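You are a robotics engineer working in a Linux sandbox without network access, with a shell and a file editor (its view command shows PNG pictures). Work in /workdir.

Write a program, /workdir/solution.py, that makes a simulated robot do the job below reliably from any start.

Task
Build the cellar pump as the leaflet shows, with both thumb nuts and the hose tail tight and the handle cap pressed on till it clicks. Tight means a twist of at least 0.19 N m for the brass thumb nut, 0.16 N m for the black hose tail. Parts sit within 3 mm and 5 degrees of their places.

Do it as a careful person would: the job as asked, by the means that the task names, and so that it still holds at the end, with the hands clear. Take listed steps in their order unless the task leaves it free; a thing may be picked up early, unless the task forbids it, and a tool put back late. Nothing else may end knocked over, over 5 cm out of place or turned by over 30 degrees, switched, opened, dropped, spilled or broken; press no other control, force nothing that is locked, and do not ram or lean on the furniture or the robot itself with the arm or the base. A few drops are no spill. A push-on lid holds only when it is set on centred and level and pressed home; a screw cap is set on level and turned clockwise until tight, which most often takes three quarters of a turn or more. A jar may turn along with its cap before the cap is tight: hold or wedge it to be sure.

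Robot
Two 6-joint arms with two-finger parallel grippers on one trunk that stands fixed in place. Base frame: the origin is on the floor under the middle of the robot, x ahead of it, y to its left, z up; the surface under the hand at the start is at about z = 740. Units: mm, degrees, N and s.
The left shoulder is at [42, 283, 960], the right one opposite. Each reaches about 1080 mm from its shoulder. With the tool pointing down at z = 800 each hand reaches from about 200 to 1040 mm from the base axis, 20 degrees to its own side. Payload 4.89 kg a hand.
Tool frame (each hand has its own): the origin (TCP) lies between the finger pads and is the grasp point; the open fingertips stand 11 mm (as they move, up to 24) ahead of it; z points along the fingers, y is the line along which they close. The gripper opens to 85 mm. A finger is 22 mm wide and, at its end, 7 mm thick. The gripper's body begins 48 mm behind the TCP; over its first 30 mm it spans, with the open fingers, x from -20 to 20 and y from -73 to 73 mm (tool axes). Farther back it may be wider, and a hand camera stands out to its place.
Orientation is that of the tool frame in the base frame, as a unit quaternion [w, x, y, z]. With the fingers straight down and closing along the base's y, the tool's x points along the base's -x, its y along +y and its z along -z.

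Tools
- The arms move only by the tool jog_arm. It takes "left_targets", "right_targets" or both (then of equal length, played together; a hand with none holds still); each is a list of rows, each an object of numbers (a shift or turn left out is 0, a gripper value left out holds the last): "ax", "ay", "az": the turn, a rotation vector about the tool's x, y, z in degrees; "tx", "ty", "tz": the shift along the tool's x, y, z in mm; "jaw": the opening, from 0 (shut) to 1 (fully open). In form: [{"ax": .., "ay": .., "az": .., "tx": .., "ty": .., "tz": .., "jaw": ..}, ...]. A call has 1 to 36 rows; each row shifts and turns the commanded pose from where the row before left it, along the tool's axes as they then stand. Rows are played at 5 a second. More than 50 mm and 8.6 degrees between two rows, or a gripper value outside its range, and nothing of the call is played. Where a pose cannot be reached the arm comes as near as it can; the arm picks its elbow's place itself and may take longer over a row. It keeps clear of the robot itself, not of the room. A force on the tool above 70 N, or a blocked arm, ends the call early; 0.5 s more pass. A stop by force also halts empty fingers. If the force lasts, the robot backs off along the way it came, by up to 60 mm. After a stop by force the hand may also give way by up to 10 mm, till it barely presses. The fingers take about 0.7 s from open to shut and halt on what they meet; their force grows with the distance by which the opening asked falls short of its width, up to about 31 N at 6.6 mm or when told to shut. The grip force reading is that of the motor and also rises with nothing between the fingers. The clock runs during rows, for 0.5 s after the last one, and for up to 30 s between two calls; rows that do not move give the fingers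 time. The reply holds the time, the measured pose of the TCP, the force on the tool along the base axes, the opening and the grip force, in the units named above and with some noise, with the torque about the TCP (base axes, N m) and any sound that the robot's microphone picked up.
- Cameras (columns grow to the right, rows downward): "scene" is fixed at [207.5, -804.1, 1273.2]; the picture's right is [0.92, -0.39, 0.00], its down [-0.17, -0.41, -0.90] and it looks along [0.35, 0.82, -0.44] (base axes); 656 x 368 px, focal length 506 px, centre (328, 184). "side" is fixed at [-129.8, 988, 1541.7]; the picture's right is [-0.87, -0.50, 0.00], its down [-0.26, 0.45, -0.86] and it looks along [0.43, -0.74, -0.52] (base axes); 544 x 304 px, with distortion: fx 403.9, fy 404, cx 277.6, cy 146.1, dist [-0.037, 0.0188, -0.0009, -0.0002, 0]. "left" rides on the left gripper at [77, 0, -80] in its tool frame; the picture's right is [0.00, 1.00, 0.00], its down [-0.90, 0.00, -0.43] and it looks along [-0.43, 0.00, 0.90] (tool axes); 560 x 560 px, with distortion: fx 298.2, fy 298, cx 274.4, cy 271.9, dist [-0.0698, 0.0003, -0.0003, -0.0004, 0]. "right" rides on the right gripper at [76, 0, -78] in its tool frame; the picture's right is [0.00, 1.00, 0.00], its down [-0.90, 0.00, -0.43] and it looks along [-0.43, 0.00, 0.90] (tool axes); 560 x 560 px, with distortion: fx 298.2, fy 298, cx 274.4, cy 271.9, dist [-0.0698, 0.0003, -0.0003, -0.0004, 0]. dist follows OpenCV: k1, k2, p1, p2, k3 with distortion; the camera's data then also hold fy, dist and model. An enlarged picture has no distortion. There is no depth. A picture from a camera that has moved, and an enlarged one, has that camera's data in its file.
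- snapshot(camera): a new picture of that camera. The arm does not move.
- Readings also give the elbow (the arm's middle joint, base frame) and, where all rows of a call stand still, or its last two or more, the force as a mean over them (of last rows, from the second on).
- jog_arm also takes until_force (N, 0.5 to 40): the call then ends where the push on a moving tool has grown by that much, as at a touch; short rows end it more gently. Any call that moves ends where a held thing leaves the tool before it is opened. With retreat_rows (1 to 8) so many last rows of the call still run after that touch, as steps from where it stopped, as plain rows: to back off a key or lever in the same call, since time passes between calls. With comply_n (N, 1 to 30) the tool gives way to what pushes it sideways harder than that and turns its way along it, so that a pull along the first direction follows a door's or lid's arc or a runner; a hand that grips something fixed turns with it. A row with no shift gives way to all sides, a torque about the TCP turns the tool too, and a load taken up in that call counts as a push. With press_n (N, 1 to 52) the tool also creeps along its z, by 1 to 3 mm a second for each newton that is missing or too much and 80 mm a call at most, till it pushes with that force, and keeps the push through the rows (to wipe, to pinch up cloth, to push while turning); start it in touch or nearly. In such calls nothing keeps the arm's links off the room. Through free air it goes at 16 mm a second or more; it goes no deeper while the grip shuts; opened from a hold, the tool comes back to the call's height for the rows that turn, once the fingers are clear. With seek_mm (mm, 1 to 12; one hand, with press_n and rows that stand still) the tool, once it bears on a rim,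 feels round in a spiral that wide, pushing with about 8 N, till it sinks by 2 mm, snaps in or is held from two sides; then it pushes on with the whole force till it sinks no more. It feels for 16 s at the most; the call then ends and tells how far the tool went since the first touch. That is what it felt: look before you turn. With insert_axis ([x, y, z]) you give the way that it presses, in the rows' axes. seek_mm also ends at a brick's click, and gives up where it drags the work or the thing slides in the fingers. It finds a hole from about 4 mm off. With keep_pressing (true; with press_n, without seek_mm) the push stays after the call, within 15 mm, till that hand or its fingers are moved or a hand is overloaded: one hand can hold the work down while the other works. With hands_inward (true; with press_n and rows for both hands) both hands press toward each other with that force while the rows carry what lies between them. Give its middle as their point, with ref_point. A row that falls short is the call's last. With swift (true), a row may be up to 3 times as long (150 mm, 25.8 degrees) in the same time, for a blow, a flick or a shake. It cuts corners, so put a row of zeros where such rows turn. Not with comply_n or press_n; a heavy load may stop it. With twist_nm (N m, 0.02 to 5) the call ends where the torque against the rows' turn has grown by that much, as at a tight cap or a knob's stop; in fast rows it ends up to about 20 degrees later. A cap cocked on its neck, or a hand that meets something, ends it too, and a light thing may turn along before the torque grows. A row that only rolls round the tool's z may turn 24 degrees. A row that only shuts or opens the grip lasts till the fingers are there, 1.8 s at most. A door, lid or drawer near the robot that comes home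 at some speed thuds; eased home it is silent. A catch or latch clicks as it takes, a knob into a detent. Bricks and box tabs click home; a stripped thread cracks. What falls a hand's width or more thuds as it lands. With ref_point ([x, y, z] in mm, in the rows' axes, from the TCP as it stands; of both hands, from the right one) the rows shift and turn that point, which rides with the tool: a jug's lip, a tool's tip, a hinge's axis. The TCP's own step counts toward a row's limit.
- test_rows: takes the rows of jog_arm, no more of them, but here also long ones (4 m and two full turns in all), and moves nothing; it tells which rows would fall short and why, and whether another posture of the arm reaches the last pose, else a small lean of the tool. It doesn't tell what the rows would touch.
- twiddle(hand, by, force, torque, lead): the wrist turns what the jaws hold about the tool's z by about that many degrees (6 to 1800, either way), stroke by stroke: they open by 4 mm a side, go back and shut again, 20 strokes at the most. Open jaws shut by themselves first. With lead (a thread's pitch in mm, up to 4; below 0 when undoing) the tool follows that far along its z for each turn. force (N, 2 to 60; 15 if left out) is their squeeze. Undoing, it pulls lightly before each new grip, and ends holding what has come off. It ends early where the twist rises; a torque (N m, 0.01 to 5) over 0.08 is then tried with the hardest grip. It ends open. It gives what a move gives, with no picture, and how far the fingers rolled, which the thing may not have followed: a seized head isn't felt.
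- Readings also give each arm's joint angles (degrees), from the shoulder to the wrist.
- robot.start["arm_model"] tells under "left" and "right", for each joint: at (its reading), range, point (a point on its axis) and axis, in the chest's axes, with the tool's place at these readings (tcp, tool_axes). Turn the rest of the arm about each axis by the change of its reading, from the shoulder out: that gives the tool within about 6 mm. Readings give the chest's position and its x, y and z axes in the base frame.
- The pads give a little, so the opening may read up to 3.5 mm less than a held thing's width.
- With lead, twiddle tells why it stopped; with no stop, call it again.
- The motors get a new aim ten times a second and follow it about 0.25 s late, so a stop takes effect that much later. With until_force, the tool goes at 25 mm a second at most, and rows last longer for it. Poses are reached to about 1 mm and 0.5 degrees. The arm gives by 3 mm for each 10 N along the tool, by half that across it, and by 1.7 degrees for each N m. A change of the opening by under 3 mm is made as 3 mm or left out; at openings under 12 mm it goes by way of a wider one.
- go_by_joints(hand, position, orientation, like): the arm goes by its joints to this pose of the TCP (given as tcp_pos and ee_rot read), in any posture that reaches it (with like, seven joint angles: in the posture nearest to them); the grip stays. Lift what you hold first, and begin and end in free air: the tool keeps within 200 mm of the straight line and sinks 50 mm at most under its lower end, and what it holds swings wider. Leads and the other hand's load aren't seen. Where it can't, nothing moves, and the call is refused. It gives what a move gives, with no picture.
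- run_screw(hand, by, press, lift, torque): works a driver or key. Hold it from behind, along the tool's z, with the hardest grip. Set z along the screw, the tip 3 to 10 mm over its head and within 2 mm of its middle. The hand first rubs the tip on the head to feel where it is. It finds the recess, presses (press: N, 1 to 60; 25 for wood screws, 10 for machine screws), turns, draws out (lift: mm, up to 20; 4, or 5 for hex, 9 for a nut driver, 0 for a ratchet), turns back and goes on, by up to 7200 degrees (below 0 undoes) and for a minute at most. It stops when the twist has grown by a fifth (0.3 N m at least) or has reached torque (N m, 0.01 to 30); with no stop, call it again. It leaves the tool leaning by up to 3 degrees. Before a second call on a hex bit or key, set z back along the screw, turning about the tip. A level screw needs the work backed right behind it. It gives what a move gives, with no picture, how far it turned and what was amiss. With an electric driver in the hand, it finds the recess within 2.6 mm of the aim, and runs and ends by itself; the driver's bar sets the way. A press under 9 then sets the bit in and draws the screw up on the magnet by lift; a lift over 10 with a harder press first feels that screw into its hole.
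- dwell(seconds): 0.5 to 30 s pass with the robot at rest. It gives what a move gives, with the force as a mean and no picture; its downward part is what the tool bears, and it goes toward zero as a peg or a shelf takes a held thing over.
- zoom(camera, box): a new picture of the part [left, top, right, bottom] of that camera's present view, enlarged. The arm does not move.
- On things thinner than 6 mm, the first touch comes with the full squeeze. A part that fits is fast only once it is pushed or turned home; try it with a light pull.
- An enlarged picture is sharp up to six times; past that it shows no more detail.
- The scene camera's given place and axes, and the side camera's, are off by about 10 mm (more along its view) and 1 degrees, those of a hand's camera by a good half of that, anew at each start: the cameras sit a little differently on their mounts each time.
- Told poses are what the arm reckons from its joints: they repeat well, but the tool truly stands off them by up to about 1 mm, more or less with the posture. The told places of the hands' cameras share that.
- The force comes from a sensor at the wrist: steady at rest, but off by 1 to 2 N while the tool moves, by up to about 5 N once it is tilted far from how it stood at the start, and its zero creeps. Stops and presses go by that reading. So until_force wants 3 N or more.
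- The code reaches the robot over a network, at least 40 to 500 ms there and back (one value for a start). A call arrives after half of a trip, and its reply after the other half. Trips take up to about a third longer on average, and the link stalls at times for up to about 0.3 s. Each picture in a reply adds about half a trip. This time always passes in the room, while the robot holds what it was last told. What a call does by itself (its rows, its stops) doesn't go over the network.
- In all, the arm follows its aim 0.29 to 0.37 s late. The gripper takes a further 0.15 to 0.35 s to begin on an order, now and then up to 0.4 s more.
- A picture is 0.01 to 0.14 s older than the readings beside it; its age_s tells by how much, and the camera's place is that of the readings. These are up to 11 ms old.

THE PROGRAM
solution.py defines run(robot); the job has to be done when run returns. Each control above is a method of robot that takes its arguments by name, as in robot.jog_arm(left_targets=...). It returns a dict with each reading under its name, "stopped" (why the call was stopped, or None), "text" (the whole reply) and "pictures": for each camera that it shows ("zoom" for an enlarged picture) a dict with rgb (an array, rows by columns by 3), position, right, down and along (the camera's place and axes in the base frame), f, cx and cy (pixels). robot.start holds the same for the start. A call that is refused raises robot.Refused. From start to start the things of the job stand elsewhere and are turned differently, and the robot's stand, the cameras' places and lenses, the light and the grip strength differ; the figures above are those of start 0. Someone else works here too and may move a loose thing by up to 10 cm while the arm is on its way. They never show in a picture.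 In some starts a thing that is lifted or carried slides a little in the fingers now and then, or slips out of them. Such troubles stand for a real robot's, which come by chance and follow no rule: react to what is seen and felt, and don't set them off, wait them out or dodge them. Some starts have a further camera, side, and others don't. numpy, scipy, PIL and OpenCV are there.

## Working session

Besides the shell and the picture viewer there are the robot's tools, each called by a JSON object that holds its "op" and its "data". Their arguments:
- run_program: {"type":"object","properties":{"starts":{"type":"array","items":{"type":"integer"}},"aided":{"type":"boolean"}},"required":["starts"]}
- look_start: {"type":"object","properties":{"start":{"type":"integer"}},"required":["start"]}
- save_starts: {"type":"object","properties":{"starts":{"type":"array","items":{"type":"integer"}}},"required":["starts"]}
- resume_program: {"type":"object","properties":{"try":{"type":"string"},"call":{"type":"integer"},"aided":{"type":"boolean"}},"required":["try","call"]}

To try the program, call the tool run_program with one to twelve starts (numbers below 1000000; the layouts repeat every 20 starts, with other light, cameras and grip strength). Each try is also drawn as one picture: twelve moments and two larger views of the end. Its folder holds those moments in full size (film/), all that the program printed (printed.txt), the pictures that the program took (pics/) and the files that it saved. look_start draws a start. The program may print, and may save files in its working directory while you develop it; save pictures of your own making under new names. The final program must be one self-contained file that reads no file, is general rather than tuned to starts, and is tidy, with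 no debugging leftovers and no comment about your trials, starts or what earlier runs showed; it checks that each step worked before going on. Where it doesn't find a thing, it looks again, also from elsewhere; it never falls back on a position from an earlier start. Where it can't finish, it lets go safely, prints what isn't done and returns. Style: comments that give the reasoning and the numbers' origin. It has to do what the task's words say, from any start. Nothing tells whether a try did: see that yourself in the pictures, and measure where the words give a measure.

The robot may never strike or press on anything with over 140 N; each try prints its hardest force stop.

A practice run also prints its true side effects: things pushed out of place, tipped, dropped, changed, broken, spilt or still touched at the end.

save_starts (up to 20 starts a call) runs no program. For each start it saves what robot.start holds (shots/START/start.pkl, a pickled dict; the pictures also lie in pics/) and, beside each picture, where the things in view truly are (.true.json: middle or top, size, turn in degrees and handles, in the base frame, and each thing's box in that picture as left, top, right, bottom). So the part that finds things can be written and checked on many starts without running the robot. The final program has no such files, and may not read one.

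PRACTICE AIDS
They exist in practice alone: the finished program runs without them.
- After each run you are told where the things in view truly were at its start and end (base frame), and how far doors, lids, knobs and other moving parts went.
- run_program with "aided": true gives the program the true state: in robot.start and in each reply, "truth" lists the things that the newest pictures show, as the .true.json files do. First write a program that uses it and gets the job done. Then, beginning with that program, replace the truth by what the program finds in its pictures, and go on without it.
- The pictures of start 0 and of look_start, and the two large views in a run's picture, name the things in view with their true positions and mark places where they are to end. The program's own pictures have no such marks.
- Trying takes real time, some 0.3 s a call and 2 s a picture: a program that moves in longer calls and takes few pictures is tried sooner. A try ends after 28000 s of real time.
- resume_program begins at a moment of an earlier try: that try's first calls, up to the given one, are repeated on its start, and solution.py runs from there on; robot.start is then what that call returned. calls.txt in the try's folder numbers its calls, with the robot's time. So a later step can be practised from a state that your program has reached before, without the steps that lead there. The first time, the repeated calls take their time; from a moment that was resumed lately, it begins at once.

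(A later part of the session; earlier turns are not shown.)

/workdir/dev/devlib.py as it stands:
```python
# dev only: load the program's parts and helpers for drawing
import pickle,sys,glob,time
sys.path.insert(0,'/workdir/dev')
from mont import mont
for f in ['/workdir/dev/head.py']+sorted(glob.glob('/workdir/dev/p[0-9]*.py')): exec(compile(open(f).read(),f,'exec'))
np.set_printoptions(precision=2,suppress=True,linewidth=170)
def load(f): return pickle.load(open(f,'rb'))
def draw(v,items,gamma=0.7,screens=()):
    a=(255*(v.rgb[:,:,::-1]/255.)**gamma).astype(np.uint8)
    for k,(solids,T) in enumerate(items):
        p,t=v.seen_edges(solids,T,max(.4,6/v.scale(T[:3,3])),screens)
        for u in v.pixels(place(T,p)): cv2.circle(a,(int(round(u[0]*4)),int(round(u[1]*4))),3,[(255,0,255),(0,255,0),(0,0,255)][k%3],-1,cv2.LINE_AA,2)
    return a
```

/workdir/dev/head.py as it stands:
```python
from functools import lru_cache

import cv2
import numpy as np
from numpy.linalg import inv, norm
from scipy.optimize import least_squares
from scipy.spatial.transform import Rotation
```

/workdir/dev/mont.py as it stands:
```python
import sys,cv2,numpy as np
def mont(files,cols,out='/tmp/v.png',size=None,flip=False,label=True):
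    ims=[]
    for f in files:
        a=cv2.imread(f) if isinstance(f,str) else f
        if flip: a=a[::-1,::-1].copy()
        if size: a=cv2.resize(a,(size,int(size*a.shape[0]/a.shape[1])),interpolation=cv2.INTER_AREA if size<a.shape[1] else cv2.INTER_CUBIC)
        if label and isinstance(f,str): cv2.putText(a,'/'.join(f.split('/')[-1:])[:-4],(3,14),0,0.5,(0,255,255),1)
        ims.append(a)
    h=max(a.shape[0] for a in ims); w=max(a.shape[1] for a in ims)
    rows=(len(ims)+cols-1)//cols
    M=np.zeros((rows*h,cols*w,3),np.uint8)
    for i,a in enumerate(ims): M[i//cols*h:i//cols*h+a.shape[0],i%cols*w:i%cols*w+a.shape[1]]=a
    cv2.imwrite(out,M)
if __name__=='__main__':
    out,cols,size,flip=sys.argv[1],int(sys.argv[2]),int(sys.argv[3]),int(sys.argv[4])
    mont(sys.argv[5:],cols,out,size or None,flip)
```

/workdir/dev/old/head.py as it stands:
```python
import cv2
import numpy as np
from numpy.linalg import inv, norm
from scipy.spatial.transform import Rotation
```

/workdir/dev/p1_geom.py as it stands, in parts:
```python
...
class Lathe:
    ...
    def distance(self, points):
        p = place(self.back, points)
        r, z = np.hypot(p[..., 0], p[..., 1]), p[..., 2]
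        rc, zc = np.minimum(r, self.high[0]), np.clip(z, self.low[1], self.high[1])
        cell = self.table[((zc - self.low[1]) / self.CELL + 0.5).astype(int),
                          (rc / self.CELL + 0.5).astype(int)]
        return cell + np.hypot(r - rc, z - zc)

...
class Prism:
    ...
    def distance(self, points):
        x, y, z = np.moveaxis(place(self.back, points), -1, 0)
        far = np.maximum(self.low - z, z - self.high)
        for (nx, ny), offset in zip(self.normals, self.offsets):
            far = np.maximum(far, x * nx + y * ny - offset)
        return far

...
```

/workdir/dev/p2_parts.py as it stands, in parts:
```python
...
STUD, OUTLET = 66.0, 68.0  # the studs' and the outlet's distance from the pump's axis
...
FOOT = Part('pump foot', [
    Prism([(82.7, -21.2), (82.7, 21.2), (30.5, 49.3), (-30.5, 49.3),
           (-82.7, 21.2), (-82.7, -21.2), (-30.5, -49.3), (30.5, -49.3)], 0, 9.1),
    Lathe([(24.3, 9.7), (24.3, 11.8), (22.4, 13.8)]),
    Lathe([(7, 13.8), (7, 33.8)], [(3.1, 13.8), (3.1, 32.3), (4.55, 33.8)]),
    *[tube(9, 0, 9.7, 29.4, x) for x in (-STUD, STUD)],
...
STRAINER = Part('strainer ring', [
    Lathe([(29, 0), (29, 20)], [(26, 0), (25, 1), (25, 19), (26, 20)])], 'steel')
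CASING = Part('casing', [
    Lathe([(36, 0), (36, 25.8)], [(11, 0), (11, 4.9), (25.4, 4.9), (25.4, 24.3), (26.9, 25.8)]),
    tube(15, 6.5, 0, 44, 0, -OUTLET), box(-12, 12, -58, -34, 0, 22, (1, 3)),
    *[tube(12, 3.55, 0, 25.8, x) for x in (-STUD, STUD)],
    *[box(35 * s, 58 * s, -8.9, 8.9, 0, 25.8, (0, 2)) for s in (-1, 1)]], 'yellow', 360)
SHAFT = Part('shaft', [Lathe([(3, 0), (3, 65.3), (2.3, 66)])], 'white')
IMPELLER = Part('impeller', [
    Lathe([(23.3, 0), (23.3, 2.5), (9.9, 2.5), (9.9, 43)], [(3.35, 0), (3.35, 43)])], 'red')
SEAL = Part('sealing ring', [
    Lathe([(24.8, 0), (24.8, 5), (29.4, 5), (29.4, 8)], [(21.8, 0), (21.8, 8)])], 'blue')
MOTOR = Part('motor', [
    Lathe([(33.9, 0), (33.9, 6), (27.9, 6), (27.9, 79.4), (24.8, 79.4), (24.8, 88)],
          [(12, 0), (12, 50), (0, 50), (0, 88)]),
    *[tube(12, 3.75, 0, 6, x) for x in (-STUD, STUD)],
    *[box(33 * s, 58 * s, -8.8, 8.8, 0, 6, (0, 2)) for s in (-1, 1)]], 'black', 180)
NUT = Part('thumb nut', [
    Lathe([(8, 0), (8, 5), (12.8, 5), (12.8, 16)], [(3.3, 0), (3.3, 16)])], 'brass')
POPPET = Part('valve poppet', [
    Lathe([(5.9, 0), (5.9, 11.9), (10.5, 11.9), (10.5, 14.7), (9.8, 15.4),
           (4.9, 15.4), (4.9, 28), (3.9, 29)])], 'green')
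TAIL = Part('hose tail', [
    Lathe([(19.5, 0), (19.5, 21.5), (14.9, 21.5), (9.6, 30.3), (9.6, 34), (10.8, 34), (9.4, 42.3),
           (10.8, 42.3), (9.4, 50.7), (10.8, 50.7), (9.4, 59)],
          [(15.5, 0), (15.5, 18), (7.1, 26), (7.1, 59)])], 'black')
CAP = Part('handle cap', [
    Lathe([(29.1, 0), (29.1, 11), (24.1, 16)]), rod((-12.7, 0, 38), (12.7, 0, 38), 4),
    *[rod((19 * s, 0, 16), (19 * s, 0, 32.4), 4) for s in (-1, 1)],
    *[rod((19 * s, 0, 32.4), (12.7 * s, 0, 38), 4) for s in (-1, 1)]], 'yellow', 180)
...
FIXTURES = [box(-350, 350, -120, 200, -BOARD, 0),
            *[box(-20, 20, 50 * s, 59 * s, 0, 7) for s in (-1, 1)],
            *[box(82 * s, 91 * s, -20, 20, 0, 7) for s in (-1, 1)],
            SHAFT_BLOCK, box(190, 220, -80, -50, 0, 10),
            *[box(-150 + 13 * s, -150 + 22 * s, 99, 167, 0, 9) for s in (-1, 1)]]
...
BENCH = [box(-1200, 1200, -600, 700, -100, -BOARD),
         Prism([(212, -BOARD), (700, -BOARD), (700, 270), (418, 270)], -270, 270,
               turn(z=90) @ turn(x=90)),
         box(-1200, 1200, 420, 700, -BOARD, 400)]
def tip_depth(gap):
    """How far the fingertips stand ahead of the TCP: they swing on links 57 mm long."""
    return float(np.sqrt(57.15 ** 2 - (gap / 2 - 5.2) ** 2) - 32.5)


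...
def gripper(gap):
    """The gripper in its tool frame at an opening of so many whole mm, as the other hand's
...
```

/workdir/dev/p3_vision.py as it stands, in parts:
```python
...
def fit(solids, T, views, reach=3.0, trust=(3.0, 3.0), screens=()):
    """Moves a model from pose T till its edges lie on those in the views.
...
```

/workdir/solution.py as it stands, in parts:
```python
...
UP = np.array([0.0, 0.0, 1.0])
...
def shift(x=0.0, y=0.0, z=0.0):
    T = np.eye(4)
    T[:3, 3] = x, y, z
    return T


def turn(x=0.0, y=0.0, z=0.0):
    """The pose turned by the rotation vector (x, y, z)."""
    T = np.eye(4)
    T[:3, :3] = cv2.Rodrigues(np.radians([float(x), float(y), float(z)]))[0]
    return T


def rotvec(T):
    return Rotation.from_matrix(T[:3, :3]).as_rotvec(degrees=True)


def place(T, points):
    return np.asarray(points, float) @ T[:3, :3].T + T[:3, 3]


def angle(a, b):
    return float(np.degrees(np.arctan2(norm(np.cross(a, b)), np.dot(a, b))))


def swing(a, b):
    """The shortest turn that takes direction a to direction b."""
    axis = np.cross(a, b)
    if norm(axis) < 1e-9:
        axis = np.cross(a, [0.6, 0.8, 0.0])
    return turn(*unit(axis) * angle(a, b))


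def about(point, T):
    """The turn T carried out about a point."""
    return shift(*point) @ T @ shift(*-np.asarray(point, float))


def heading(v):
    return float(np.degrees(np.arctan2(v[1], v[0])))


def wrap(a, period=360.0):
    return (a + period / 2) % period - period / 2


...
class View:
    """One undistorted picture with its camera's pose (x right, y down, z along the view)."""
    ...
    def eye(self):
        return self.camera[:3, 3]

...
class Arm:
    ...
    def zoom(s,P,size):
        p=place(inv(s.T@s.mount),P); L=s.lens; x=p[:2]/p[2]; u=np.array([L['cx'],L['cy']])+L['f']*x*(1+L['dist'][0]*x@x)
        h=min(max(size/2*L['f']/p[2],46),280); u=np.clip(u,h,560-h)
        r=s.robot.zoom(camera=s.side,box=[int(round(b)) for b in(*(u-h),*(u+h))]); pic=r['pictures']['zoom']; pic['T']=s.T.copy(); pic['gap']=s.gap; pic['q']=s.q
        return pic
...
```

View /tmp/v.png

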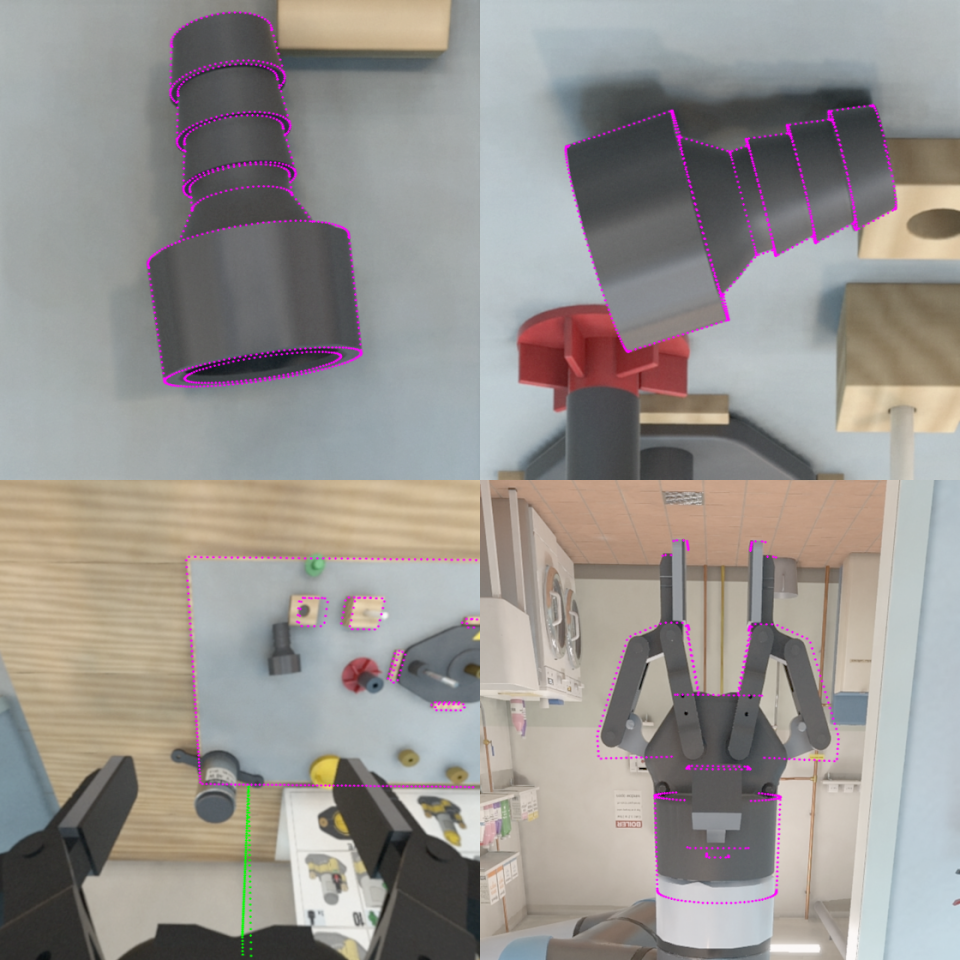

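```bash
cd /workdir && sed -i 's/box(190, 220, -80, -50, 0, 10)/box(197, 227, -80, -50, 0, 10)/' dev/p2_parts.py && cat > dev/p4_hand.py <<'EOF'
# ------------------------------------------------------------------ one arm with its gripper and camera

DOWN = turn(y=180)  # fingers straight down, the camera on the side of the robot
STILL = {'tx': 0.0}
# Joint limits that keep clear of the stretched and the folded elbow, of the wrist's flip and of
# the hand meeting its own forearm.
SOFT_LIMITS = np.array([(-160, 160), (-85, 105), (-1, 1), (10, 152), (0, 200), (20, 160), (-168, 168)])


class Trouble(Exception):
    """Something did not go as planned; the step is taken up again from a new look."""


def posture(T):
    """A tool pose as place, lean from straight down (two numbers) and turn about its own axis."""
    lean = swing(-UP, T[:3, 2])
    return np.r_[T[:3, 3], rotvec(lean)[:2], heading((inv(lean) @ T @ DOWN)[:3, 0])]


def tool_at(x, y, z, lean_x=0.0, lean_y=0.0, yaw=0.0):
    return shift(x, y, z) @ turn(lean_x, lean_y) @ turn(z=yaw) @ DOWN


class Hand:
    def __init__(self, robot, side):
        self.robot, self.side = robot, side
        self.sign = 1 if side == 'left' else -1
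        self.read(robot.start)
        model = robot.start['arm_model'][side]
        self.zero, self.pivots, self.axes = (np.array(model[k], float) for k in ('at', 'point', 'axis'))
        self.pivots += robot.start['chest position']
        self.zero_tool = self.tool
        ranges = np.array(model['range'], float)
        self.limits = np.maximum(SOFT_LIMITS[:, 0], ranges[:, 0]), np.minimum(SOFT_LIMITS[:, 1], ranges[:, 1])
        self.lens = robot.start['pictures'][side]
        self.mount = inv(self.tool) @ View(self.lens).told
        self.correction = np.eye(4)  # from the camera's told pose to its true one
        self.piece, self.grasp = None, None  # what it holds, and that piece's pose in the tool frame

    def read(self, reply):
        w, *xyz = reply[f'{self.side}_ee_rot']
        self.tool = shift(*reply[f'{self.side}_tcp_pos'])
        self.tool[:3, :3] = Rotation.from_quat([*xyz, w]).as_matrix()
        self.joints = np.array(reply[f'{self.side}_joint angles'], float)
        self.force = np.array(reply[f'{self.side}_ft_force'], float)
        self.torque = np.array(reply[f'{self.side}_ft_torque'], float)
        self.gap = float(reply[f'{self.side}_finger_gap'])
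        return reply

    # ---- kinematics

    def chain(self, joints):
        """The tool's pose, and a point on each joint's axis and its direction."""
        T, pivots, axes = np.eye(4), [], []
        for pivot, axis, change in zip(self.pivots, self.axes, joints - self.zero):
            pivots.append(place(T, pivot))
            axes.append(T[:3, :3] @ axis)
            step = turn(*axis * change)
            step[:3, 3] = pivot - step[:3, :3] @ pivot
            T = T @ step
        return T @ self.zero_tool, np.array(pivots), np.array(axes)

    def solve(self, goal, joints):
        """The joint angles for a pose near to that of the given ones; None if there are none."""
        for _ in range(12):
            T, pivots, axes = self.chain(joints)
            spin = cv2.Rodrigues(goal[:3, :3] @ T[:3, :3].T)[0].ravel()
            error = np.r_[goal[:3, 3] - T[:3, 3], 200 * spin]
            if norm(error) < 2:
                return joints
            J = np.c_[np.cross(axes, T[:3, 3] - pivots), 200 * axes].T
            change = np.degrees(J.T @ np.linalg.solve(J @ J.T + 25 * np.eye(6), error))
            joints = joints + change * min(1.0, 25 / np.abs(change).max())
        return None

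    def line(self, start, joints, goal):
        """A straight way from start to goal, as (first posture, last posture, last joints), turning
        whichever way round the wrist allows; None if the arm cannot follow it."""
        a, b = posture(start), posture(goal)
        short = wrap(b[5] - a[5])
        slack = np.minimum(self.limits[0], joints - 1), np.maximum(self.limits[1], joints + 1)
        for yaw in (short, short - np.copysign(360, short)):
            b[5], q = a[5] + yaw, joints
            count = 1 + int(max(norm((b - a)[:3]) / 90, norm((b - a)[3:5]) / 15, abs(yaw) / 45))
            for u in np.arange(1, count + 1) / count:
                q = self.solve(tool_at(*a + (b - a) * u), q)
                if q is None or (q < slack[0]).any() or (q > slack[1]).any():
                    break
            else:
                return a, b.copy(), q
        return None

    # ---- moving

    def jog(self, rows, **options):
        return self.read(self.robot.jog_arm(**{f'{self.side}_targets': rows}, **options))

    def rows_through(self, poses):
        steps = [inv(a) @ b for a, b in zip([self.tool, *poses], poses)]
        return [dict(zip(('tx', 'ty', 'tz', 'ax', 'ay', 'az'), map(float, np.r_[s[:3, 3], rotvec(s)])))
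                for s in steps]

    def go(self, goal, speed=1.0):
        """Moves straight to the goal through free air, easing in and out."""
        way = self.line(self.tool, self.joints, goal)
        if way is None:
            raise Trouble(f'the {self.side} arm cannot reach a pose')
        a, b, _ = way
        # A row may have 50 mm and 8.6 degrees.
        length = max(norm((b - a)[:3]) / 44, (norm((b - a)[3:5]) + abs(b[5] - a[5])) / 7.8) / speed
        pace = np.r_[0.3, 0.7, np.ones(int(length)), 0.6, 0.25] if length > 0.25 else np.ones(1)
        poses = [tool_at(*a + (b - a) * u) for u in np.cumsum(pace) / pace.sum()]
        for first in range(0, len(poses), 34):
            reply = self.jog(self.rows_through(poses[first:first + 34]) + [STILL])
            if reply['stopped']:
                raise Trouble(f"the {self.side} arm was stopped: {reply['stopped']}")

    def settle(self, goal, within=0.2):
        """A move ends up to 1 mm off its aim, but the readings are true: close the rest."""
        for _ in range(4):
            rest = inv(self.tool) @ goal
            if norm(rest[:3, 3]) < within and norm(rotvec(rest)) < 1.5 * within:
                break
            self.go(goal)

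    def feel(self, goal, force, step=5.0):
        """Moves slowly toward the goal till the push has grown by `force`. Tells whether it has."""
        rest = inv(self.tool) @ goal
        count = min(35, 1 + int(max(norm(rest[:3, 3]) / step, norm(rotvec(rest)) / 4)))
        start, way = self.tool, goal[:3, 3] - self.tool[:3, 3]
        poses = [shift(*way * u) @ start @ turn(*rotvec(rest) * u) for u in np.arange(1, count + 1) / count]
        return bool(self.jog(self.rows_through(poses), until_force=force)['stopped'])

    def jaws(self, gap):
        return self.jog([{'jaw': float(np.clip(gap / 85, 0, 1))}, STILL])

    # ---- looking

    def camera_over(self, point, away, lean_x=0.0, lean_y=0.0, yaw=0.0):
        """The tool pose from which the camera sees the point `away` mm straight along the tool."""
        return tool_at(*point, lean_x, lean_y, yaw) @ shift(*-self.mount[:3, 3] - UP * away)

    def look(self, points, border=8.0):
        """An enlarged picture of the room round these points."""
        p = place(inv(self.tool @ self.mount @ self.correction), np.atleast_2d(points))
        depth = np.maximum(p[:, 2:], 20)
        xy = np.clip(p[:, :2] / depth, -1.2, 1.2)
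        bent = xy * (1 + self.lens['dist'][0] * (xy * xy).sum(1, keepdims=True))
        uv = [self.lens['cx'], self.lens['cy']] + self.lens['f'] * bent
        side = min(self.lens['rgb'].shape[:2])
        # Past six times an enlarged picture shows no more.
        half = np.clip(np.ptp(uv, axis=0).max() / 2 + border * self.lens['f'] / depth.mean(),
                       side / 11, side / 2)
        middle = np.clip((uv.min(0) + uv.max(0)) / 2, half, side - half)
        frame = [int(round(c)) for c in (*middle - half, *middle + half)]
        view = View(self.robot.zoom(camera=self.side, box=frame)['pictures']['zoom'], self.correction)
        view.screens.append((gripper(round(self.gap))[0], self.tool))
        return view
EOF
cat > dev/harness.py <<'EOF'


# ==== DEV HARNESS (not part of the final program)
import pickle as _pk, os as _os, time as _time
np.set_printoptions(precision=2, suppress=True, linewidth=170)
def _pack(r):
    r=dict(r); r['pictures']={k:{**p,'rgb':cv2.imencode('.png',np.ascontiguousarray(p['rgb']),[cv2.IMWRITE_PNG_COMPRESSION,1])[1]} for k,p in r.get('pictures',{}).items()}; return r
def _unpack(r):
    r=dict(r); r['pictures']={k:{**p,'rgb':cv2.imdecode(p['rgb'],1)} for k,p in r.get('pictures',{}).items()}; return r
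def _tape(path):
    out=[]
    with open(path,'rb') as f:
        while True:
            try: out.append(_pk.load(f))
            except EOFError: return out
class _End(BaseException): pass
class _Rec:
    def __init__(s, robot, replay=None, upto=0):
        s.robot=robot; s.n=0; s.upto=upto; s.tape=_tape(replay) if replay else None
        s.Refused=robot.Refused if robot else type('Refused',(Exception,),{})
        s.start=_unpack(s.tape[0][2]) if replay else robot.start
        s.f=open('tape.pkl','wb') if robot else None; s.last=s.start; s.log('start',{},s.start)
    def log(s,name,kw,r):
        if s.f: _pk.dump((name,kw,_pack(r)),s.f); s.f.flush()
    def __getattr__(s,name):
        def call(**kw):
            s.n+=1
            if s.tape and s.n<=s.upto:
                if s.n>=len(s.tape): raise _End('end of tape')
                n2,kw2,r=s.tape[s.n]; r=_unpack(r); kw=kw2
                if n2!=name: raise _End(f'replay diverged at {s.n}: {name} vs {n2}')
            elif s.robot is None: raise _End('end of replay')
            else: r=getattr(s.robot,name)(**kw)
            s.log(name,kw,r); s.last=r
            extra=[l for l in r['text'].split('\n') if not l.startswith(('t:','left','right','chest','taken','truth')) and 'of its own' not in l]
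            if r['stopped'] or extra: print(f'   [{s.n}] {name} stopped={r["stopped"]}',' | '.join(extra)[:300])
            return r
        return call
_R=None
_print=print
def print(*a,**k):
    if _R and _R.tape and _R.robot and _R.n<_R.upto: return
    _print(*[round(float(x),2) if isinstance(x,(float,np.floating)) else x for x in a],**k,flush=True)
def log(*a): print(f'#{_R.n if _R else 0}',*a)
_run=run
def run(robot):
    global _R
    _R=_Rec(robot,REPLAY,UPTO); t0=_time.process_time()
    try: _run(_R)
    finally: print('cpu',_time.process_time()-t0)
EOF
cat > dev/build.py <<'EOF'
"""build.py [run-dir upto] : dev solution.py with the harness (replaying a tape up to a call); build.py final : the clean program"""
import sys,glob,re,os
def source(extra=True):
    fs=['/workdir/dev/head.py']+sorted(glob.glob('/workdir/dev/p[0-9]*.py'))+(sorted(glob.glob('/workdir/dev/y_*.py')) if extra else [])
    return '\n\n\n'.join(open(f).read().strip('\n') for f in fs)+'\n'
if __name__=='__main__':
    a=sys.argv[1:]
    if a==['final']:
        s=source(False); s=re.sub(r'^ *log\(.*\n','',s,flags=re.M)
    else:
        tape=glob.glob(f'/workdir/runs/{a[0]}*/tape.pkl')[0] if a else None
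        s=source()+f'\nREPLAY,UPTO={tape!r},{int(a[1]) if a else 0}\n'+open('/workdir/dev/harness.py').read()
    compile(s,'solution.py','exec'); open('/workdir/solution.py','w').write(s); print(len(s.split('\n')),'lines')
EOF
cat > dev/p6_job.py <<'EOF'
# ------------------------------------------------------------------ the job


class Piece:
    """One step of the leaflet: a part, where it belongs and how it is held for that."""

    def __init__(self, part, seat, entry, tip, width, base=None, spins=range(0, 360, 15)):
        self.part, self.name = part, part.name
        self.seat = shift(*seat)  # its place in the foot's frame
        self.entry = entry  # how far above that it first meets the pump
        self.tip, self.width = tip, width  # the fingertips' height on it, and its width there
        self.base = base  # the piece that guides it, if that is not the foot
        self.spins = spins  # the ways round in which the fingers may take it
        self.pose, self.fitted = None, False

    def grip(self, spin):
        """The tool's pose in the part's frame when it holds it from above."""
        return tool_at(0, 0, self.tip + tip_depth(self.width), yaw=spin)


def leaflet():
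    strainer = Piece(STRAINER, (0, 0, 9.7), 25, 5, 58)
    casing = Piece(CASING, (0, 0, 29.6), 49, 5, 72, spins=(48, 132, 228, 312))
    shaft = Piece(SHAFT, (0, 0, 14), 42, 46, 6)
    impeller = Piece(IMPELLER, (0, 0, 35), 45, 24, 19.8, shaft)
    seal = Piece(SEAL, (0, 0, 50.4), 30, 4.5, 58.8, casing)
    motor = Piece(MOTOR, (0, 0, 58.4), 22, 54, 55.8)
    nuts = [Piece(NUT, (x, 0, 64.4), 14, 5, 25.6) for x in (-STUD, STUD)]
    poppet = Piece(POPPET, (0, -OUTLET, 61.7), 12, 17.5, 9.8, casing)
    tail = Piece(TAIL, (0, -OUTLET, 58), 33, 33, 21.6, casing)
    cap = Piece(CAP, (0, 0, 137.8), 9, 2.5, 58.2, motor)
    return [strainer, casing, shaft, impeller, seal, motor, *nuts, poppet, tail, cap]


class Job:
    def __init__(self, robot):
        self.robot = robot
        self.hands = [Hand(robot, 'right'), Hand(robot, 'left')]
        self.pieces = leaflet()
        self.foot = None

    def other(self, hand):
        return self.hands[hand is self.hands[0]]

    # ---- keeping clear

    def standing(self, skip=()):
        """The foot and the pieces that are not in a hand, as (part, pose)."""
        held = [hand.piece for hand in self.hands]
        return [(FOOT, self.foot)] + [(piece.part, piece.pose) for piece in self.pieces
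                                      if piece.pose is not None and piece not in (*held, *skip)]

    def room(self, points, skip=(), most=30.0):
        """The least distance from these points to anything on the bench."""
        local = place(inv(self.foot), points)
        least = min(most, distance(BENCH, local).min())
        low = local[:, 2] < 30 + most
        if low.any():
            least = min(least, distance(FIXTURES, local[low]).min())
        for part, T in self.standing(skip):
            near = norm(points - place(T, part.middle), axis=1) < part.radius + least
            if near.any():
                least = min(least, distance(part.solids, place(inv(T), points[near])).min())
        return float(least)

    def load(self, hand):
        """Points all over the gripper and what it holds, in the tool frame."""
        points = gripper(round(hand.gap))[1]
        return np.vstack([points, place(hand.grasp, hand.piece.part.skin)]) if hand.piece else points

    def way(self, hand, goal):
        """The lowest way to the goal that keeps 15 mm from everything, or as much as its ends do."""
        points = self.load(hand)
        ends = [self.room(place(T, points)) for T in (hand.tool, goal)]
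        top = max(hand.tool[2, 3], goal[2, 3])
        low = min(hand.tool[2, 3], goal[2, 3])
        for height in (None, *np.arange(low + 20, top, 30), *(top + np.arange(0, 240, 30))):
            stops = [goal]
            if height is not None:
                stops = [shift(z=height - T[2, 3]) @ T for T in (hand.tool, goal) if height > T[2, 3] + 1] + stops
            at, joints = hand.tool, hand.joints
            for stop in stops:
                line = hand.line(at, joints, stop)
                if line is None:
                    break
                a, b, joints = line
                count = 1 + int(norm((b - a)[:3]) / 15 + norm((b - a)[3:]) / 10)
                if not all(self.room(place(T, points), most=16) >= min(
                        15, ends[0] - 1 + 0.2 * norm(T[:3, 3] - hand.tool[:3, 3]),
                        ends[1] - 1 + 0.2 * norm(T[:3, 3] - goal[:3, 3]))
                        for T in (tool_at(*a + (b - a) * u) for u in np.arange(1, count + 1) / count)):
                    break
                at = stop
            else:
                return stops
        return None

    def travel(self, hand, goal):
        """Takes one hand to a pose, with the other out of its way."""
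        other = self.other(hand)
        if other.sign * (other.tool[1, 3] - self.foot[1, 3]) < 430 and not other.piece:
            self.park(other)
        self.move(hand, goal)

    def move(self, hand, goal):
        stops = self.way(hand, goal)
        if stops is None:
            raise Trouble(f'there is no free way for the {hand.side} hand')
        for stop in stops:
            hand.go(stop)

    def park(self, hand):
        self.move(hand, tool_at(520, self.foot[1, 3] + hand.sign * 520, self.foot[2, 3] + 280))

    def reaches(self, hand, goal):
        return hand.line(hand.zero_tool, hand.zero, goal) is not None

    # ---- measuring

    def calibrate(self, hand):
        """Finds how the camera truly sits on the hand, from the foot seen in six postures."""
        seen = []
        middle = np.array([0, 0, 25.0])
        for away, lean_x, lean_y, yaw in ((330, 0, 0, 0), (230, 0, 0, 0), (240, 0, -28, 0),
                                          (240, -28 * hand.sign, 0, 0), (230, 0, 0, -75), (230, 0, 0, 75)):
            self.travel(hand, hand.camera_over(place(self.foot, middle), away, lean_x, lean_y, yaw))
            view = hand.look(place(self.foot, FOOT.skin), 15)
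            T, (support,) = fit(FOOT.solids, self.foot, [view], 6.0, (8.0, 2.0))
            T, (support,) = fit(FOOT.solids, T, [view], 1.5, (8.0, 2.0))
            log('calibrate', hand.side, T[:3, 3], rotvec(T), support)
            if support > 0.45:
                seen.append((view.told, inv(view.camera) @ T))
        if len(seen) < 4:
            raise Trouble('the foot was not seen well enough')

        def unpack(x):
            return shift(*x[:3]) @ turn(*x[3:6]), shift(*x[6:9]) @ self.foot @ turn(*x[9:])

        def misfit(x):
            # The arm's own errors are about 0.3 mm and 0.1 degrees, the mount's 5 mm and 0.5.
            correction, foot = unpack(x)
            poses = [told @ correction @ relative for told, relative in seen]
            return np.concatenate([np.r_[(place(T, middle) - place(foot, middle)) / 0.3,
                                         rotvec(T @ inv(foot)) / 0.1] for T in poses]
                                  + [x[:3] / 5, x[3:6] / 0.5])

        best = least_squares(misfit, np.zeros(12), loss='soft_l1', f_scale=2.0)
        hand.correction, self.foot = unpack(best.x)
        log('  correction', best.x[:6], 'foot', self.foot[:3, 3], rotvec(self.foot), 'cost', best.cost)

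    def screens(self, skip):
        held = [(hand.piece.part.solids, hand.tool @ hand.grasp) for hand in self.hands
                if hand.piece and hand.piece not in skip]
        return [(part.solids, T) for part, T in self.standing(skip)] + held + [(FIXTURES[1:], self.foot)]

    def measure(self, piece, views, reach=3.0, trust=(3.0, 4.0), at=None):
        T, support = fit(piece.part.solids, piece.pose if at is None else at, views, reach, trust, self.screens([piece]))
        log('  measure', piece.name, T[:3, 3], T[:3, 2], heading(T[:3, 0]), np.array(support))
        return T, min(support)

    # ---- picking up

    def mounting_pose(self, hand, piece, grasp, seat):
        """The tool's pose that puts the piece on its seat, turned as suits the hand best."""
        best = None
        points = gripper(round(min(85, piece.width + 8)))[1]
        for spin in np.arange(0, 360, 15 if piece.part.period is None else 180 if piece.part is CAP else 360):
            goal = seat @ turn(z=spin) @ inv(grasp)
            mark = min(self.room(place(shift(z=3) @ goal, points), [piece]), 8) - abs(posture(goal)[5]) / 60
            if (best is None or mark > best[0]) and self.reaches(hand, goal):
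                best = mark, goal
        return best

    def choose_grip(self, piece):
        best = None
        opening = min(85, piece.width + 16)
        points = gripper(round(opening))[1]
        for hand in self.hands:
            for spin in piece.spins:
                grip = piece.grip(spin)
                goal = piece.pose @ grip
                room = min(self.room(place(goal @ shift(z=-back), points), [piece]) for back in (2, 15, 30, 50))
                mark = 2 * min(room, 8) - abs(posture(goal)[5]) / 60 + 3 * np.tanh(hand.sign * (goal[1, 3] - self.foot[1, 3]) / 100)
                if not self.reaches(hand, goal):
                    continue
                if piece.part.period:
                    mounting = self.mounting_pose(hand, piece, inv(grip), self.foot @ piece.seat)
                    if mounting is None:
                        continue
                    mark += mounting[0]
                if best is None or mark > best[0]:
                    best = mark, hand, grip, opening, room
        log('  grip', best[1].side, posture(piece.pose @ best[2]), 'room', best[4])
        return best[1:4]

    def pick(self, piece, hand, grip, opening):
        back = max(35, piece.part.height - piece.tip + 15)
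        self.travel(hand, piece.pose @ grip @ shift(z=-back))
        hand.jaws(opening)
        for last in (False, True):
            T, support = self.measure(piece, [hand.look(place(piece.pose, piece.part.skin))])
            if piece.part.period is None:
                T = shift(*T[:3, 3] - piece.pose[:3, 3]) @ about(piece.pose[:3, 3], swing(piece.pose[:3, 2], T[:3, 2])) @ piece.pose
            piece.pose = T
            if angle(T[:3, 2], UP) < 3:
                T = about(place(T, piece.part.middle), swing(T[:3, 2], UP)) @ T
            if not last:
                hand.settle(T @ grip @ shift(z=-back), 1.0)
                if hand.feel(T @ grip, 6):
                    raise Trouble('touched')
        hand.settle(T @ grip, 0.4)
        hand.jaws(0)
        log('  closed', hand.gap, hand.force)
        hand.piece, hand.grasp = piece, inv(hand.tool) @ piece.pose
        hand.go(shift(z=45) @ hand.tool, 0.5)
        self.check_grasp(hand, hand.look(place(hand.tool @ hand.grasp, piece.part.skin)))

    def check_grasp(self, hand, view):
        T, support = self.measure(hand.piece, [view], 2.0, (2.0, 3.0), hand.tool @ hand.grasp)
        grasp = inv(hand.tool) @ T
        log('  in hand', grasp[:3, 3], grasp[:3, 2], 'was', hand.grasp[:3, 3], 'gap', hand.gap)
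        hand.grasp = grasp

    # ---- putting on

    def align(self, hand, piece):
        """Brings the piece over its seat; gives the tool's pose when it is home."""
        above = shift(z=piece.entry + 8)
        home = self.mounting_pose(hand, piece, hand.grasp, self.foot @ piece.seat)[1]
        self.travel(hand, above @ home)
        for _ in range(3):
            held = hand.tool @ hand.grasp
            seat = self.foot @ piece.seat
            view = hand.look(np.vstack([place(held, piece.part.skin), place(self.foot, [(x, y, z) for x in (-70, 70) for y in (-40, 40) for z in (10, 78)])]))
            self.check_grasp(hand, view)
            foot, (support,) = fit(FOOT.solids, self.foot, [view], 2.0, (1.0, 0.3), self.screens([])[1:])
            log('  foot', foot[:3, 3], rotvec(foot), support)
            seat = foot @ piece.seat
            if piece.base:
                base, support = self.measure(piece.base, [view], 2.0, (1.0, 0.5))
                spot = place(base @ inv(piece.base.seat), piece.seat[:3, 3] + UP * piece.entry * (piece.part is IMPELLER))
                seat[:2, 3] = spot[:2]
            held = hand.tool @ hand.grasp
            level = swing(held[:3, 2], UP) @ held
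            spin = wrap(heading(seat[:3, 0]) - heading(level[:3, 0]), piece.part.period) if piece.part.period else 0
            goal = turn(z=spin) @ level
            goal[:3, 3] = seat[:3, 3]
            home = goal @ inv(hand.grasp)
            off = (above @ goal)[:3, 3] - held[:3, 3]
            log('  off', off, spin, angle(held[:3, 2], UP))
            hand.settle(above @ home)
            if norm(off[:2]) < 0.5:
                break
        return home

    def lower(self, hand, piece, home):
        touched = hand.feel(shift(z=-4) @ home, 5)
        log('  lowered', touched, hand.tool[:3, 3] - home[:3, 3], hand.force, hand.torque)
        hand.read(self.robot.dwell(seconds=0.5))
        log('  rest', hand.tool[:3, 3] - home[:3, 3], hand.force, hand.torque)

    def release(self, hand, piece):
        piece.pose = hand.tool @ hand.grasp
        hand.jaws(min(85, piece.width + 10))
        hand.piece = None
        hand.go(shift(z=piece.part.height - piece.tip + 25) @ hand.tool, 0.5)
        piece.pose, support = self.measure(piece, [hand.look(place(piece.pose, piece.part.skin))])
        log('  seated at', (inv(self.foot) @ piece.pose)[:3, 3])
        piece.fitted = True


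def run(robot):
    pass
EOF
cat > dev/y_test.py <<'EOF'
NAMES={'strainer ring':'slotted strainer ring','casing':'yellow pump casing','shaft':'white ceramic shaft','impeller':'red impeller','sealing ring':'blue sealing ring','motor':'pump motor','thumb nut':'brass thumb nut','valve poppet':'green valve poppet','hose tail':'black hose tail','handle cap':'yellow handle cap'}
def things(r):
    t=r['truth']; return t['things'] if isinstance(t,dict) else t
def truth_setup(job,robot):
    th=list(things(robot.start))
    f=[t for t in th if t['name']=='pump foot'][0]; job.foot=shift(*f['centre'][:2],f['foot_top_z'][0])@turn(z=f['yaw'])
    for p in job.pieces:
        t=[t for t in th if t['name']==NAMES[p.name]][0]; th.remove(t)
        p.pose=shift(*t['centre'])@turn(z=t['yaw'])@shift(0,23.5*(p.part is CASING),-t['size'][2]/2)
        if p.part is TAIL: p.pose=shift(638,-232,769)@turn(z=188)@turn(y=104)@shift(0,0,-29.5)
def show(robot,name):
    for t in things(robot.last):
        if t['name']==NAMES.get(name,name): print('   truth',{k:v for k,v in t.items() if k not in('box','size')})
def run(robot):
    job=Job(robot); truth_setup(job,robot)
    for h in job.hands: job.calibrate(h)
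    h=job.hands[1]
    for g in (85,60,34,10,0):
        job.travel(h,tool_at(650,140,752+35)); h.jaws(g); h.feel(tool_at(650,140,755),3,2); h.read(robot.dwell(seconds=.5)); print('touch',g,h.gap,h.tool[2,3]-job.foot[2,3],h.force,tip_depth(g)); h.go(shift(z=10)@h.tool)
    for piece in job.pieces[:6]:
        log('=====',piece.name)
        hand,grip,opening=job.choose_grip(piece)
        job.pick(piece,hand,grip,opening)
        home=job.align(hand,piece)
        job.lower(hand,piece,home)
        job.release(hand,piece); show(robot,piece.name)
EOF
python3 dev/build.py
```

```text
936 lines
```

{"op": "run_program", "data": {"starts": [4], "aided": true}}

```text
start 4: the program crashed; ended at 301 s after 198 calls; force stops 0; side effects: spare seal is still touched; picture: runs/007_start4/film.png
truly, at the start (base frame, mm): slotted strainer ring middle [548.0, 177.0, 762.0], turned -96.0 degrees; yellow pump casing middle [754.0, 271.0, 774.0], turned -178.0 degrees; white ceramic shaft middle [595.0, -145.0, 785.0], turned -90.0 degrees; red impeller middle [674.0, -124.0, 773.0], turned 159.0 degrees; blue sealing ring middle [793.0, 155.0, 765.0], turned -90.0 degrees; pump motor middle [830.0, -314.0, 796.0], turned -111.0 degrees; green valve poppet middle [549.0, -205.0, 766.0], turned -156.0 degrees; brass thumb nut middle [831.0, 58.0, 760.0], turned -155.0 degrees; brass thumb nut middle [800.0, -27.0, 760.0], turned -90.0 degrees; black hose tail middle [638.0, -232.0, 769.0], turned -172.0 degrees; yellow handle cap middle [831.0, -141.0, 774.0], turned 95.0 degrees; pump foot middle [660.0, 5.0, 791.0], turned -90.0 degrees; pump work board middle [700.0, 5.0, 759.0], turned -90.0 degrees; pump leaflet middle [972.0, 5.0, 873.0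], turned -90.0 degrees
truly, at the end (base frame, mm): slotted strainer ring middle [660.0, 6.0, 772.0], turned -60.0 degrees; yellow pump casing middle [636.0, 5.0, 804.0], turned -90.0 degrees; white ceramic shaft middle [637.0, 6.0, 805.0], turned -88.0 degrees; red impeller middle [670.0, 3.0, 815.0], turned 149.0 degrees; blue sealing ring middle [793.0, 154.0, 807.0], turned -90.0 degrees; pump motor middle [830.0, -314.0, 796.0], turned -112.0 degrees; green valve poppet middle [549.0, -205.0, 766.0], turned -156.0 degrees; brass thumb nut middle [831.0, 58.0, 760.0], turned -155.0 degrees; brass thumb nut middle [800.0, -27.0, 760.0], turned -90.0 degrees; black hose tail middle [638.0, -237.0, 769.0], turned -128.0 degrees; yellow handle cap middle [831.0, -141.0, 774.0], turned 95.0 degrees; pump work board middle [700.0, 5.0, 759.0], turned -90.0 degrees; pump foot middle [660.0, 5.0, 791.0], turned -90.0 degrees; pump leaflet middle [972.0, 5.0, 873.0], turned -90.0 degrees
.  ] was [ 0.62 -0.   49.18] gap 19.5
#171   foot [660.35   5.02 753.85] [ -0.2    0.03 -89.78] 0.56
#171   measure shaft [660.68   5.33 784.78] [ 0.02 -0.    1.  ] -89.43 [0.]
#171   off [ 1.3  -0.95  3.44] 0 0.36
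#176   measure impeller [662.07   5.06 842.64] [-0.  0.  1.] 149.83 [0.55]
#176   in hand [ 0.24  0.26 50.06] [-0.    0.01 -1.  ] was [ 0.11  0.14 50.2 ] gap 19.5
#176   foot [660.44   5.06 754.11] [ -0.19   0.02 -89.75] 0.57
#176   measure shaft [660.68   5.33 784.78] [ 0.02 -0.    1.  ] -89.43 [0.]
#176   off [-0.07  0.03 -0.54] 0 0.25
   [181] jog_arm stopped=stopped in row 10 (right hand): the force on the tool changed by as much as was asked; the commanded pose now lies on the row's line, as far along as the tool got stopped in row 10 (right hand): the force on the tool changed by as much as was asked; the commanded pose now lies on the row's line, as far along as the tool got
#181   lowered True [ 0.81  0.31 18.44] [-0.3 -0.5 -0.1] [ 0.07 -0.06  0.01]
#182   rest [-0.19  0.41 18.74] [ 0.1 -0.5  0.4] [ 0.03 -0.12  0.01]
#185   measure impeller [660.52   3.99 813.83] [ 0.03 -0.    1.  ] 150.98 [0.26]
#185   seated at [ 1.71  0.43 62.02]
   truth {'name': 'red impeller', 'centre': [670.0, 3.0, 815.0], 'yaw': 149.0, 'tilt': 27, 'foot_top_z': [782.0, 847.0]}
#185 ===== sealing ring
#185   grip left [793.   155.   784.77   0.     0.    -0.  ] room 14.92
#189   measure sealing ring [793. 155. 761.] [0. 0. 1.] -90.0 [0.]
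#191   measure sealing ring [793. 155. 761.] [0. 0. 1.] -90.0 [0.]
#196   closed 28.5 [0.1 0.3 0.3]
#198   measure sealing ring [791.34 153.68 804.97] [0.01 0.01 1.  ] -89.52 [0.]
#198   in hand [ 2.06 -0.42 25.23] [-0.01  0.01 -1.  ] was [ 0.3  0.7 23.6] gap 28.5
cpu 15.25
Traceback (most recent call last):
  File "solution.py", line 934, in run
    try: _run(_R)
         ~~~~^^^^
  File "solution.py", line 881, in run
    home=job.align(hand,piece)
  File "solution.py", line 812, in align
    self.travel(hand, above @ home)
    ~~~~~~~~~~~^^^^^^^^^^^^^^^^^^^^
  File "solution.py", line 685, in travel
    self.move(hand, goal)
    ~~~~~~~~~^^^^^^^^^^^^
  File "solution.py", line 690, in move
    raise Trouble(f'there is no free way for the {hand.side} hand')
<run_path>.Trouble: there is no free way for the left hand
```

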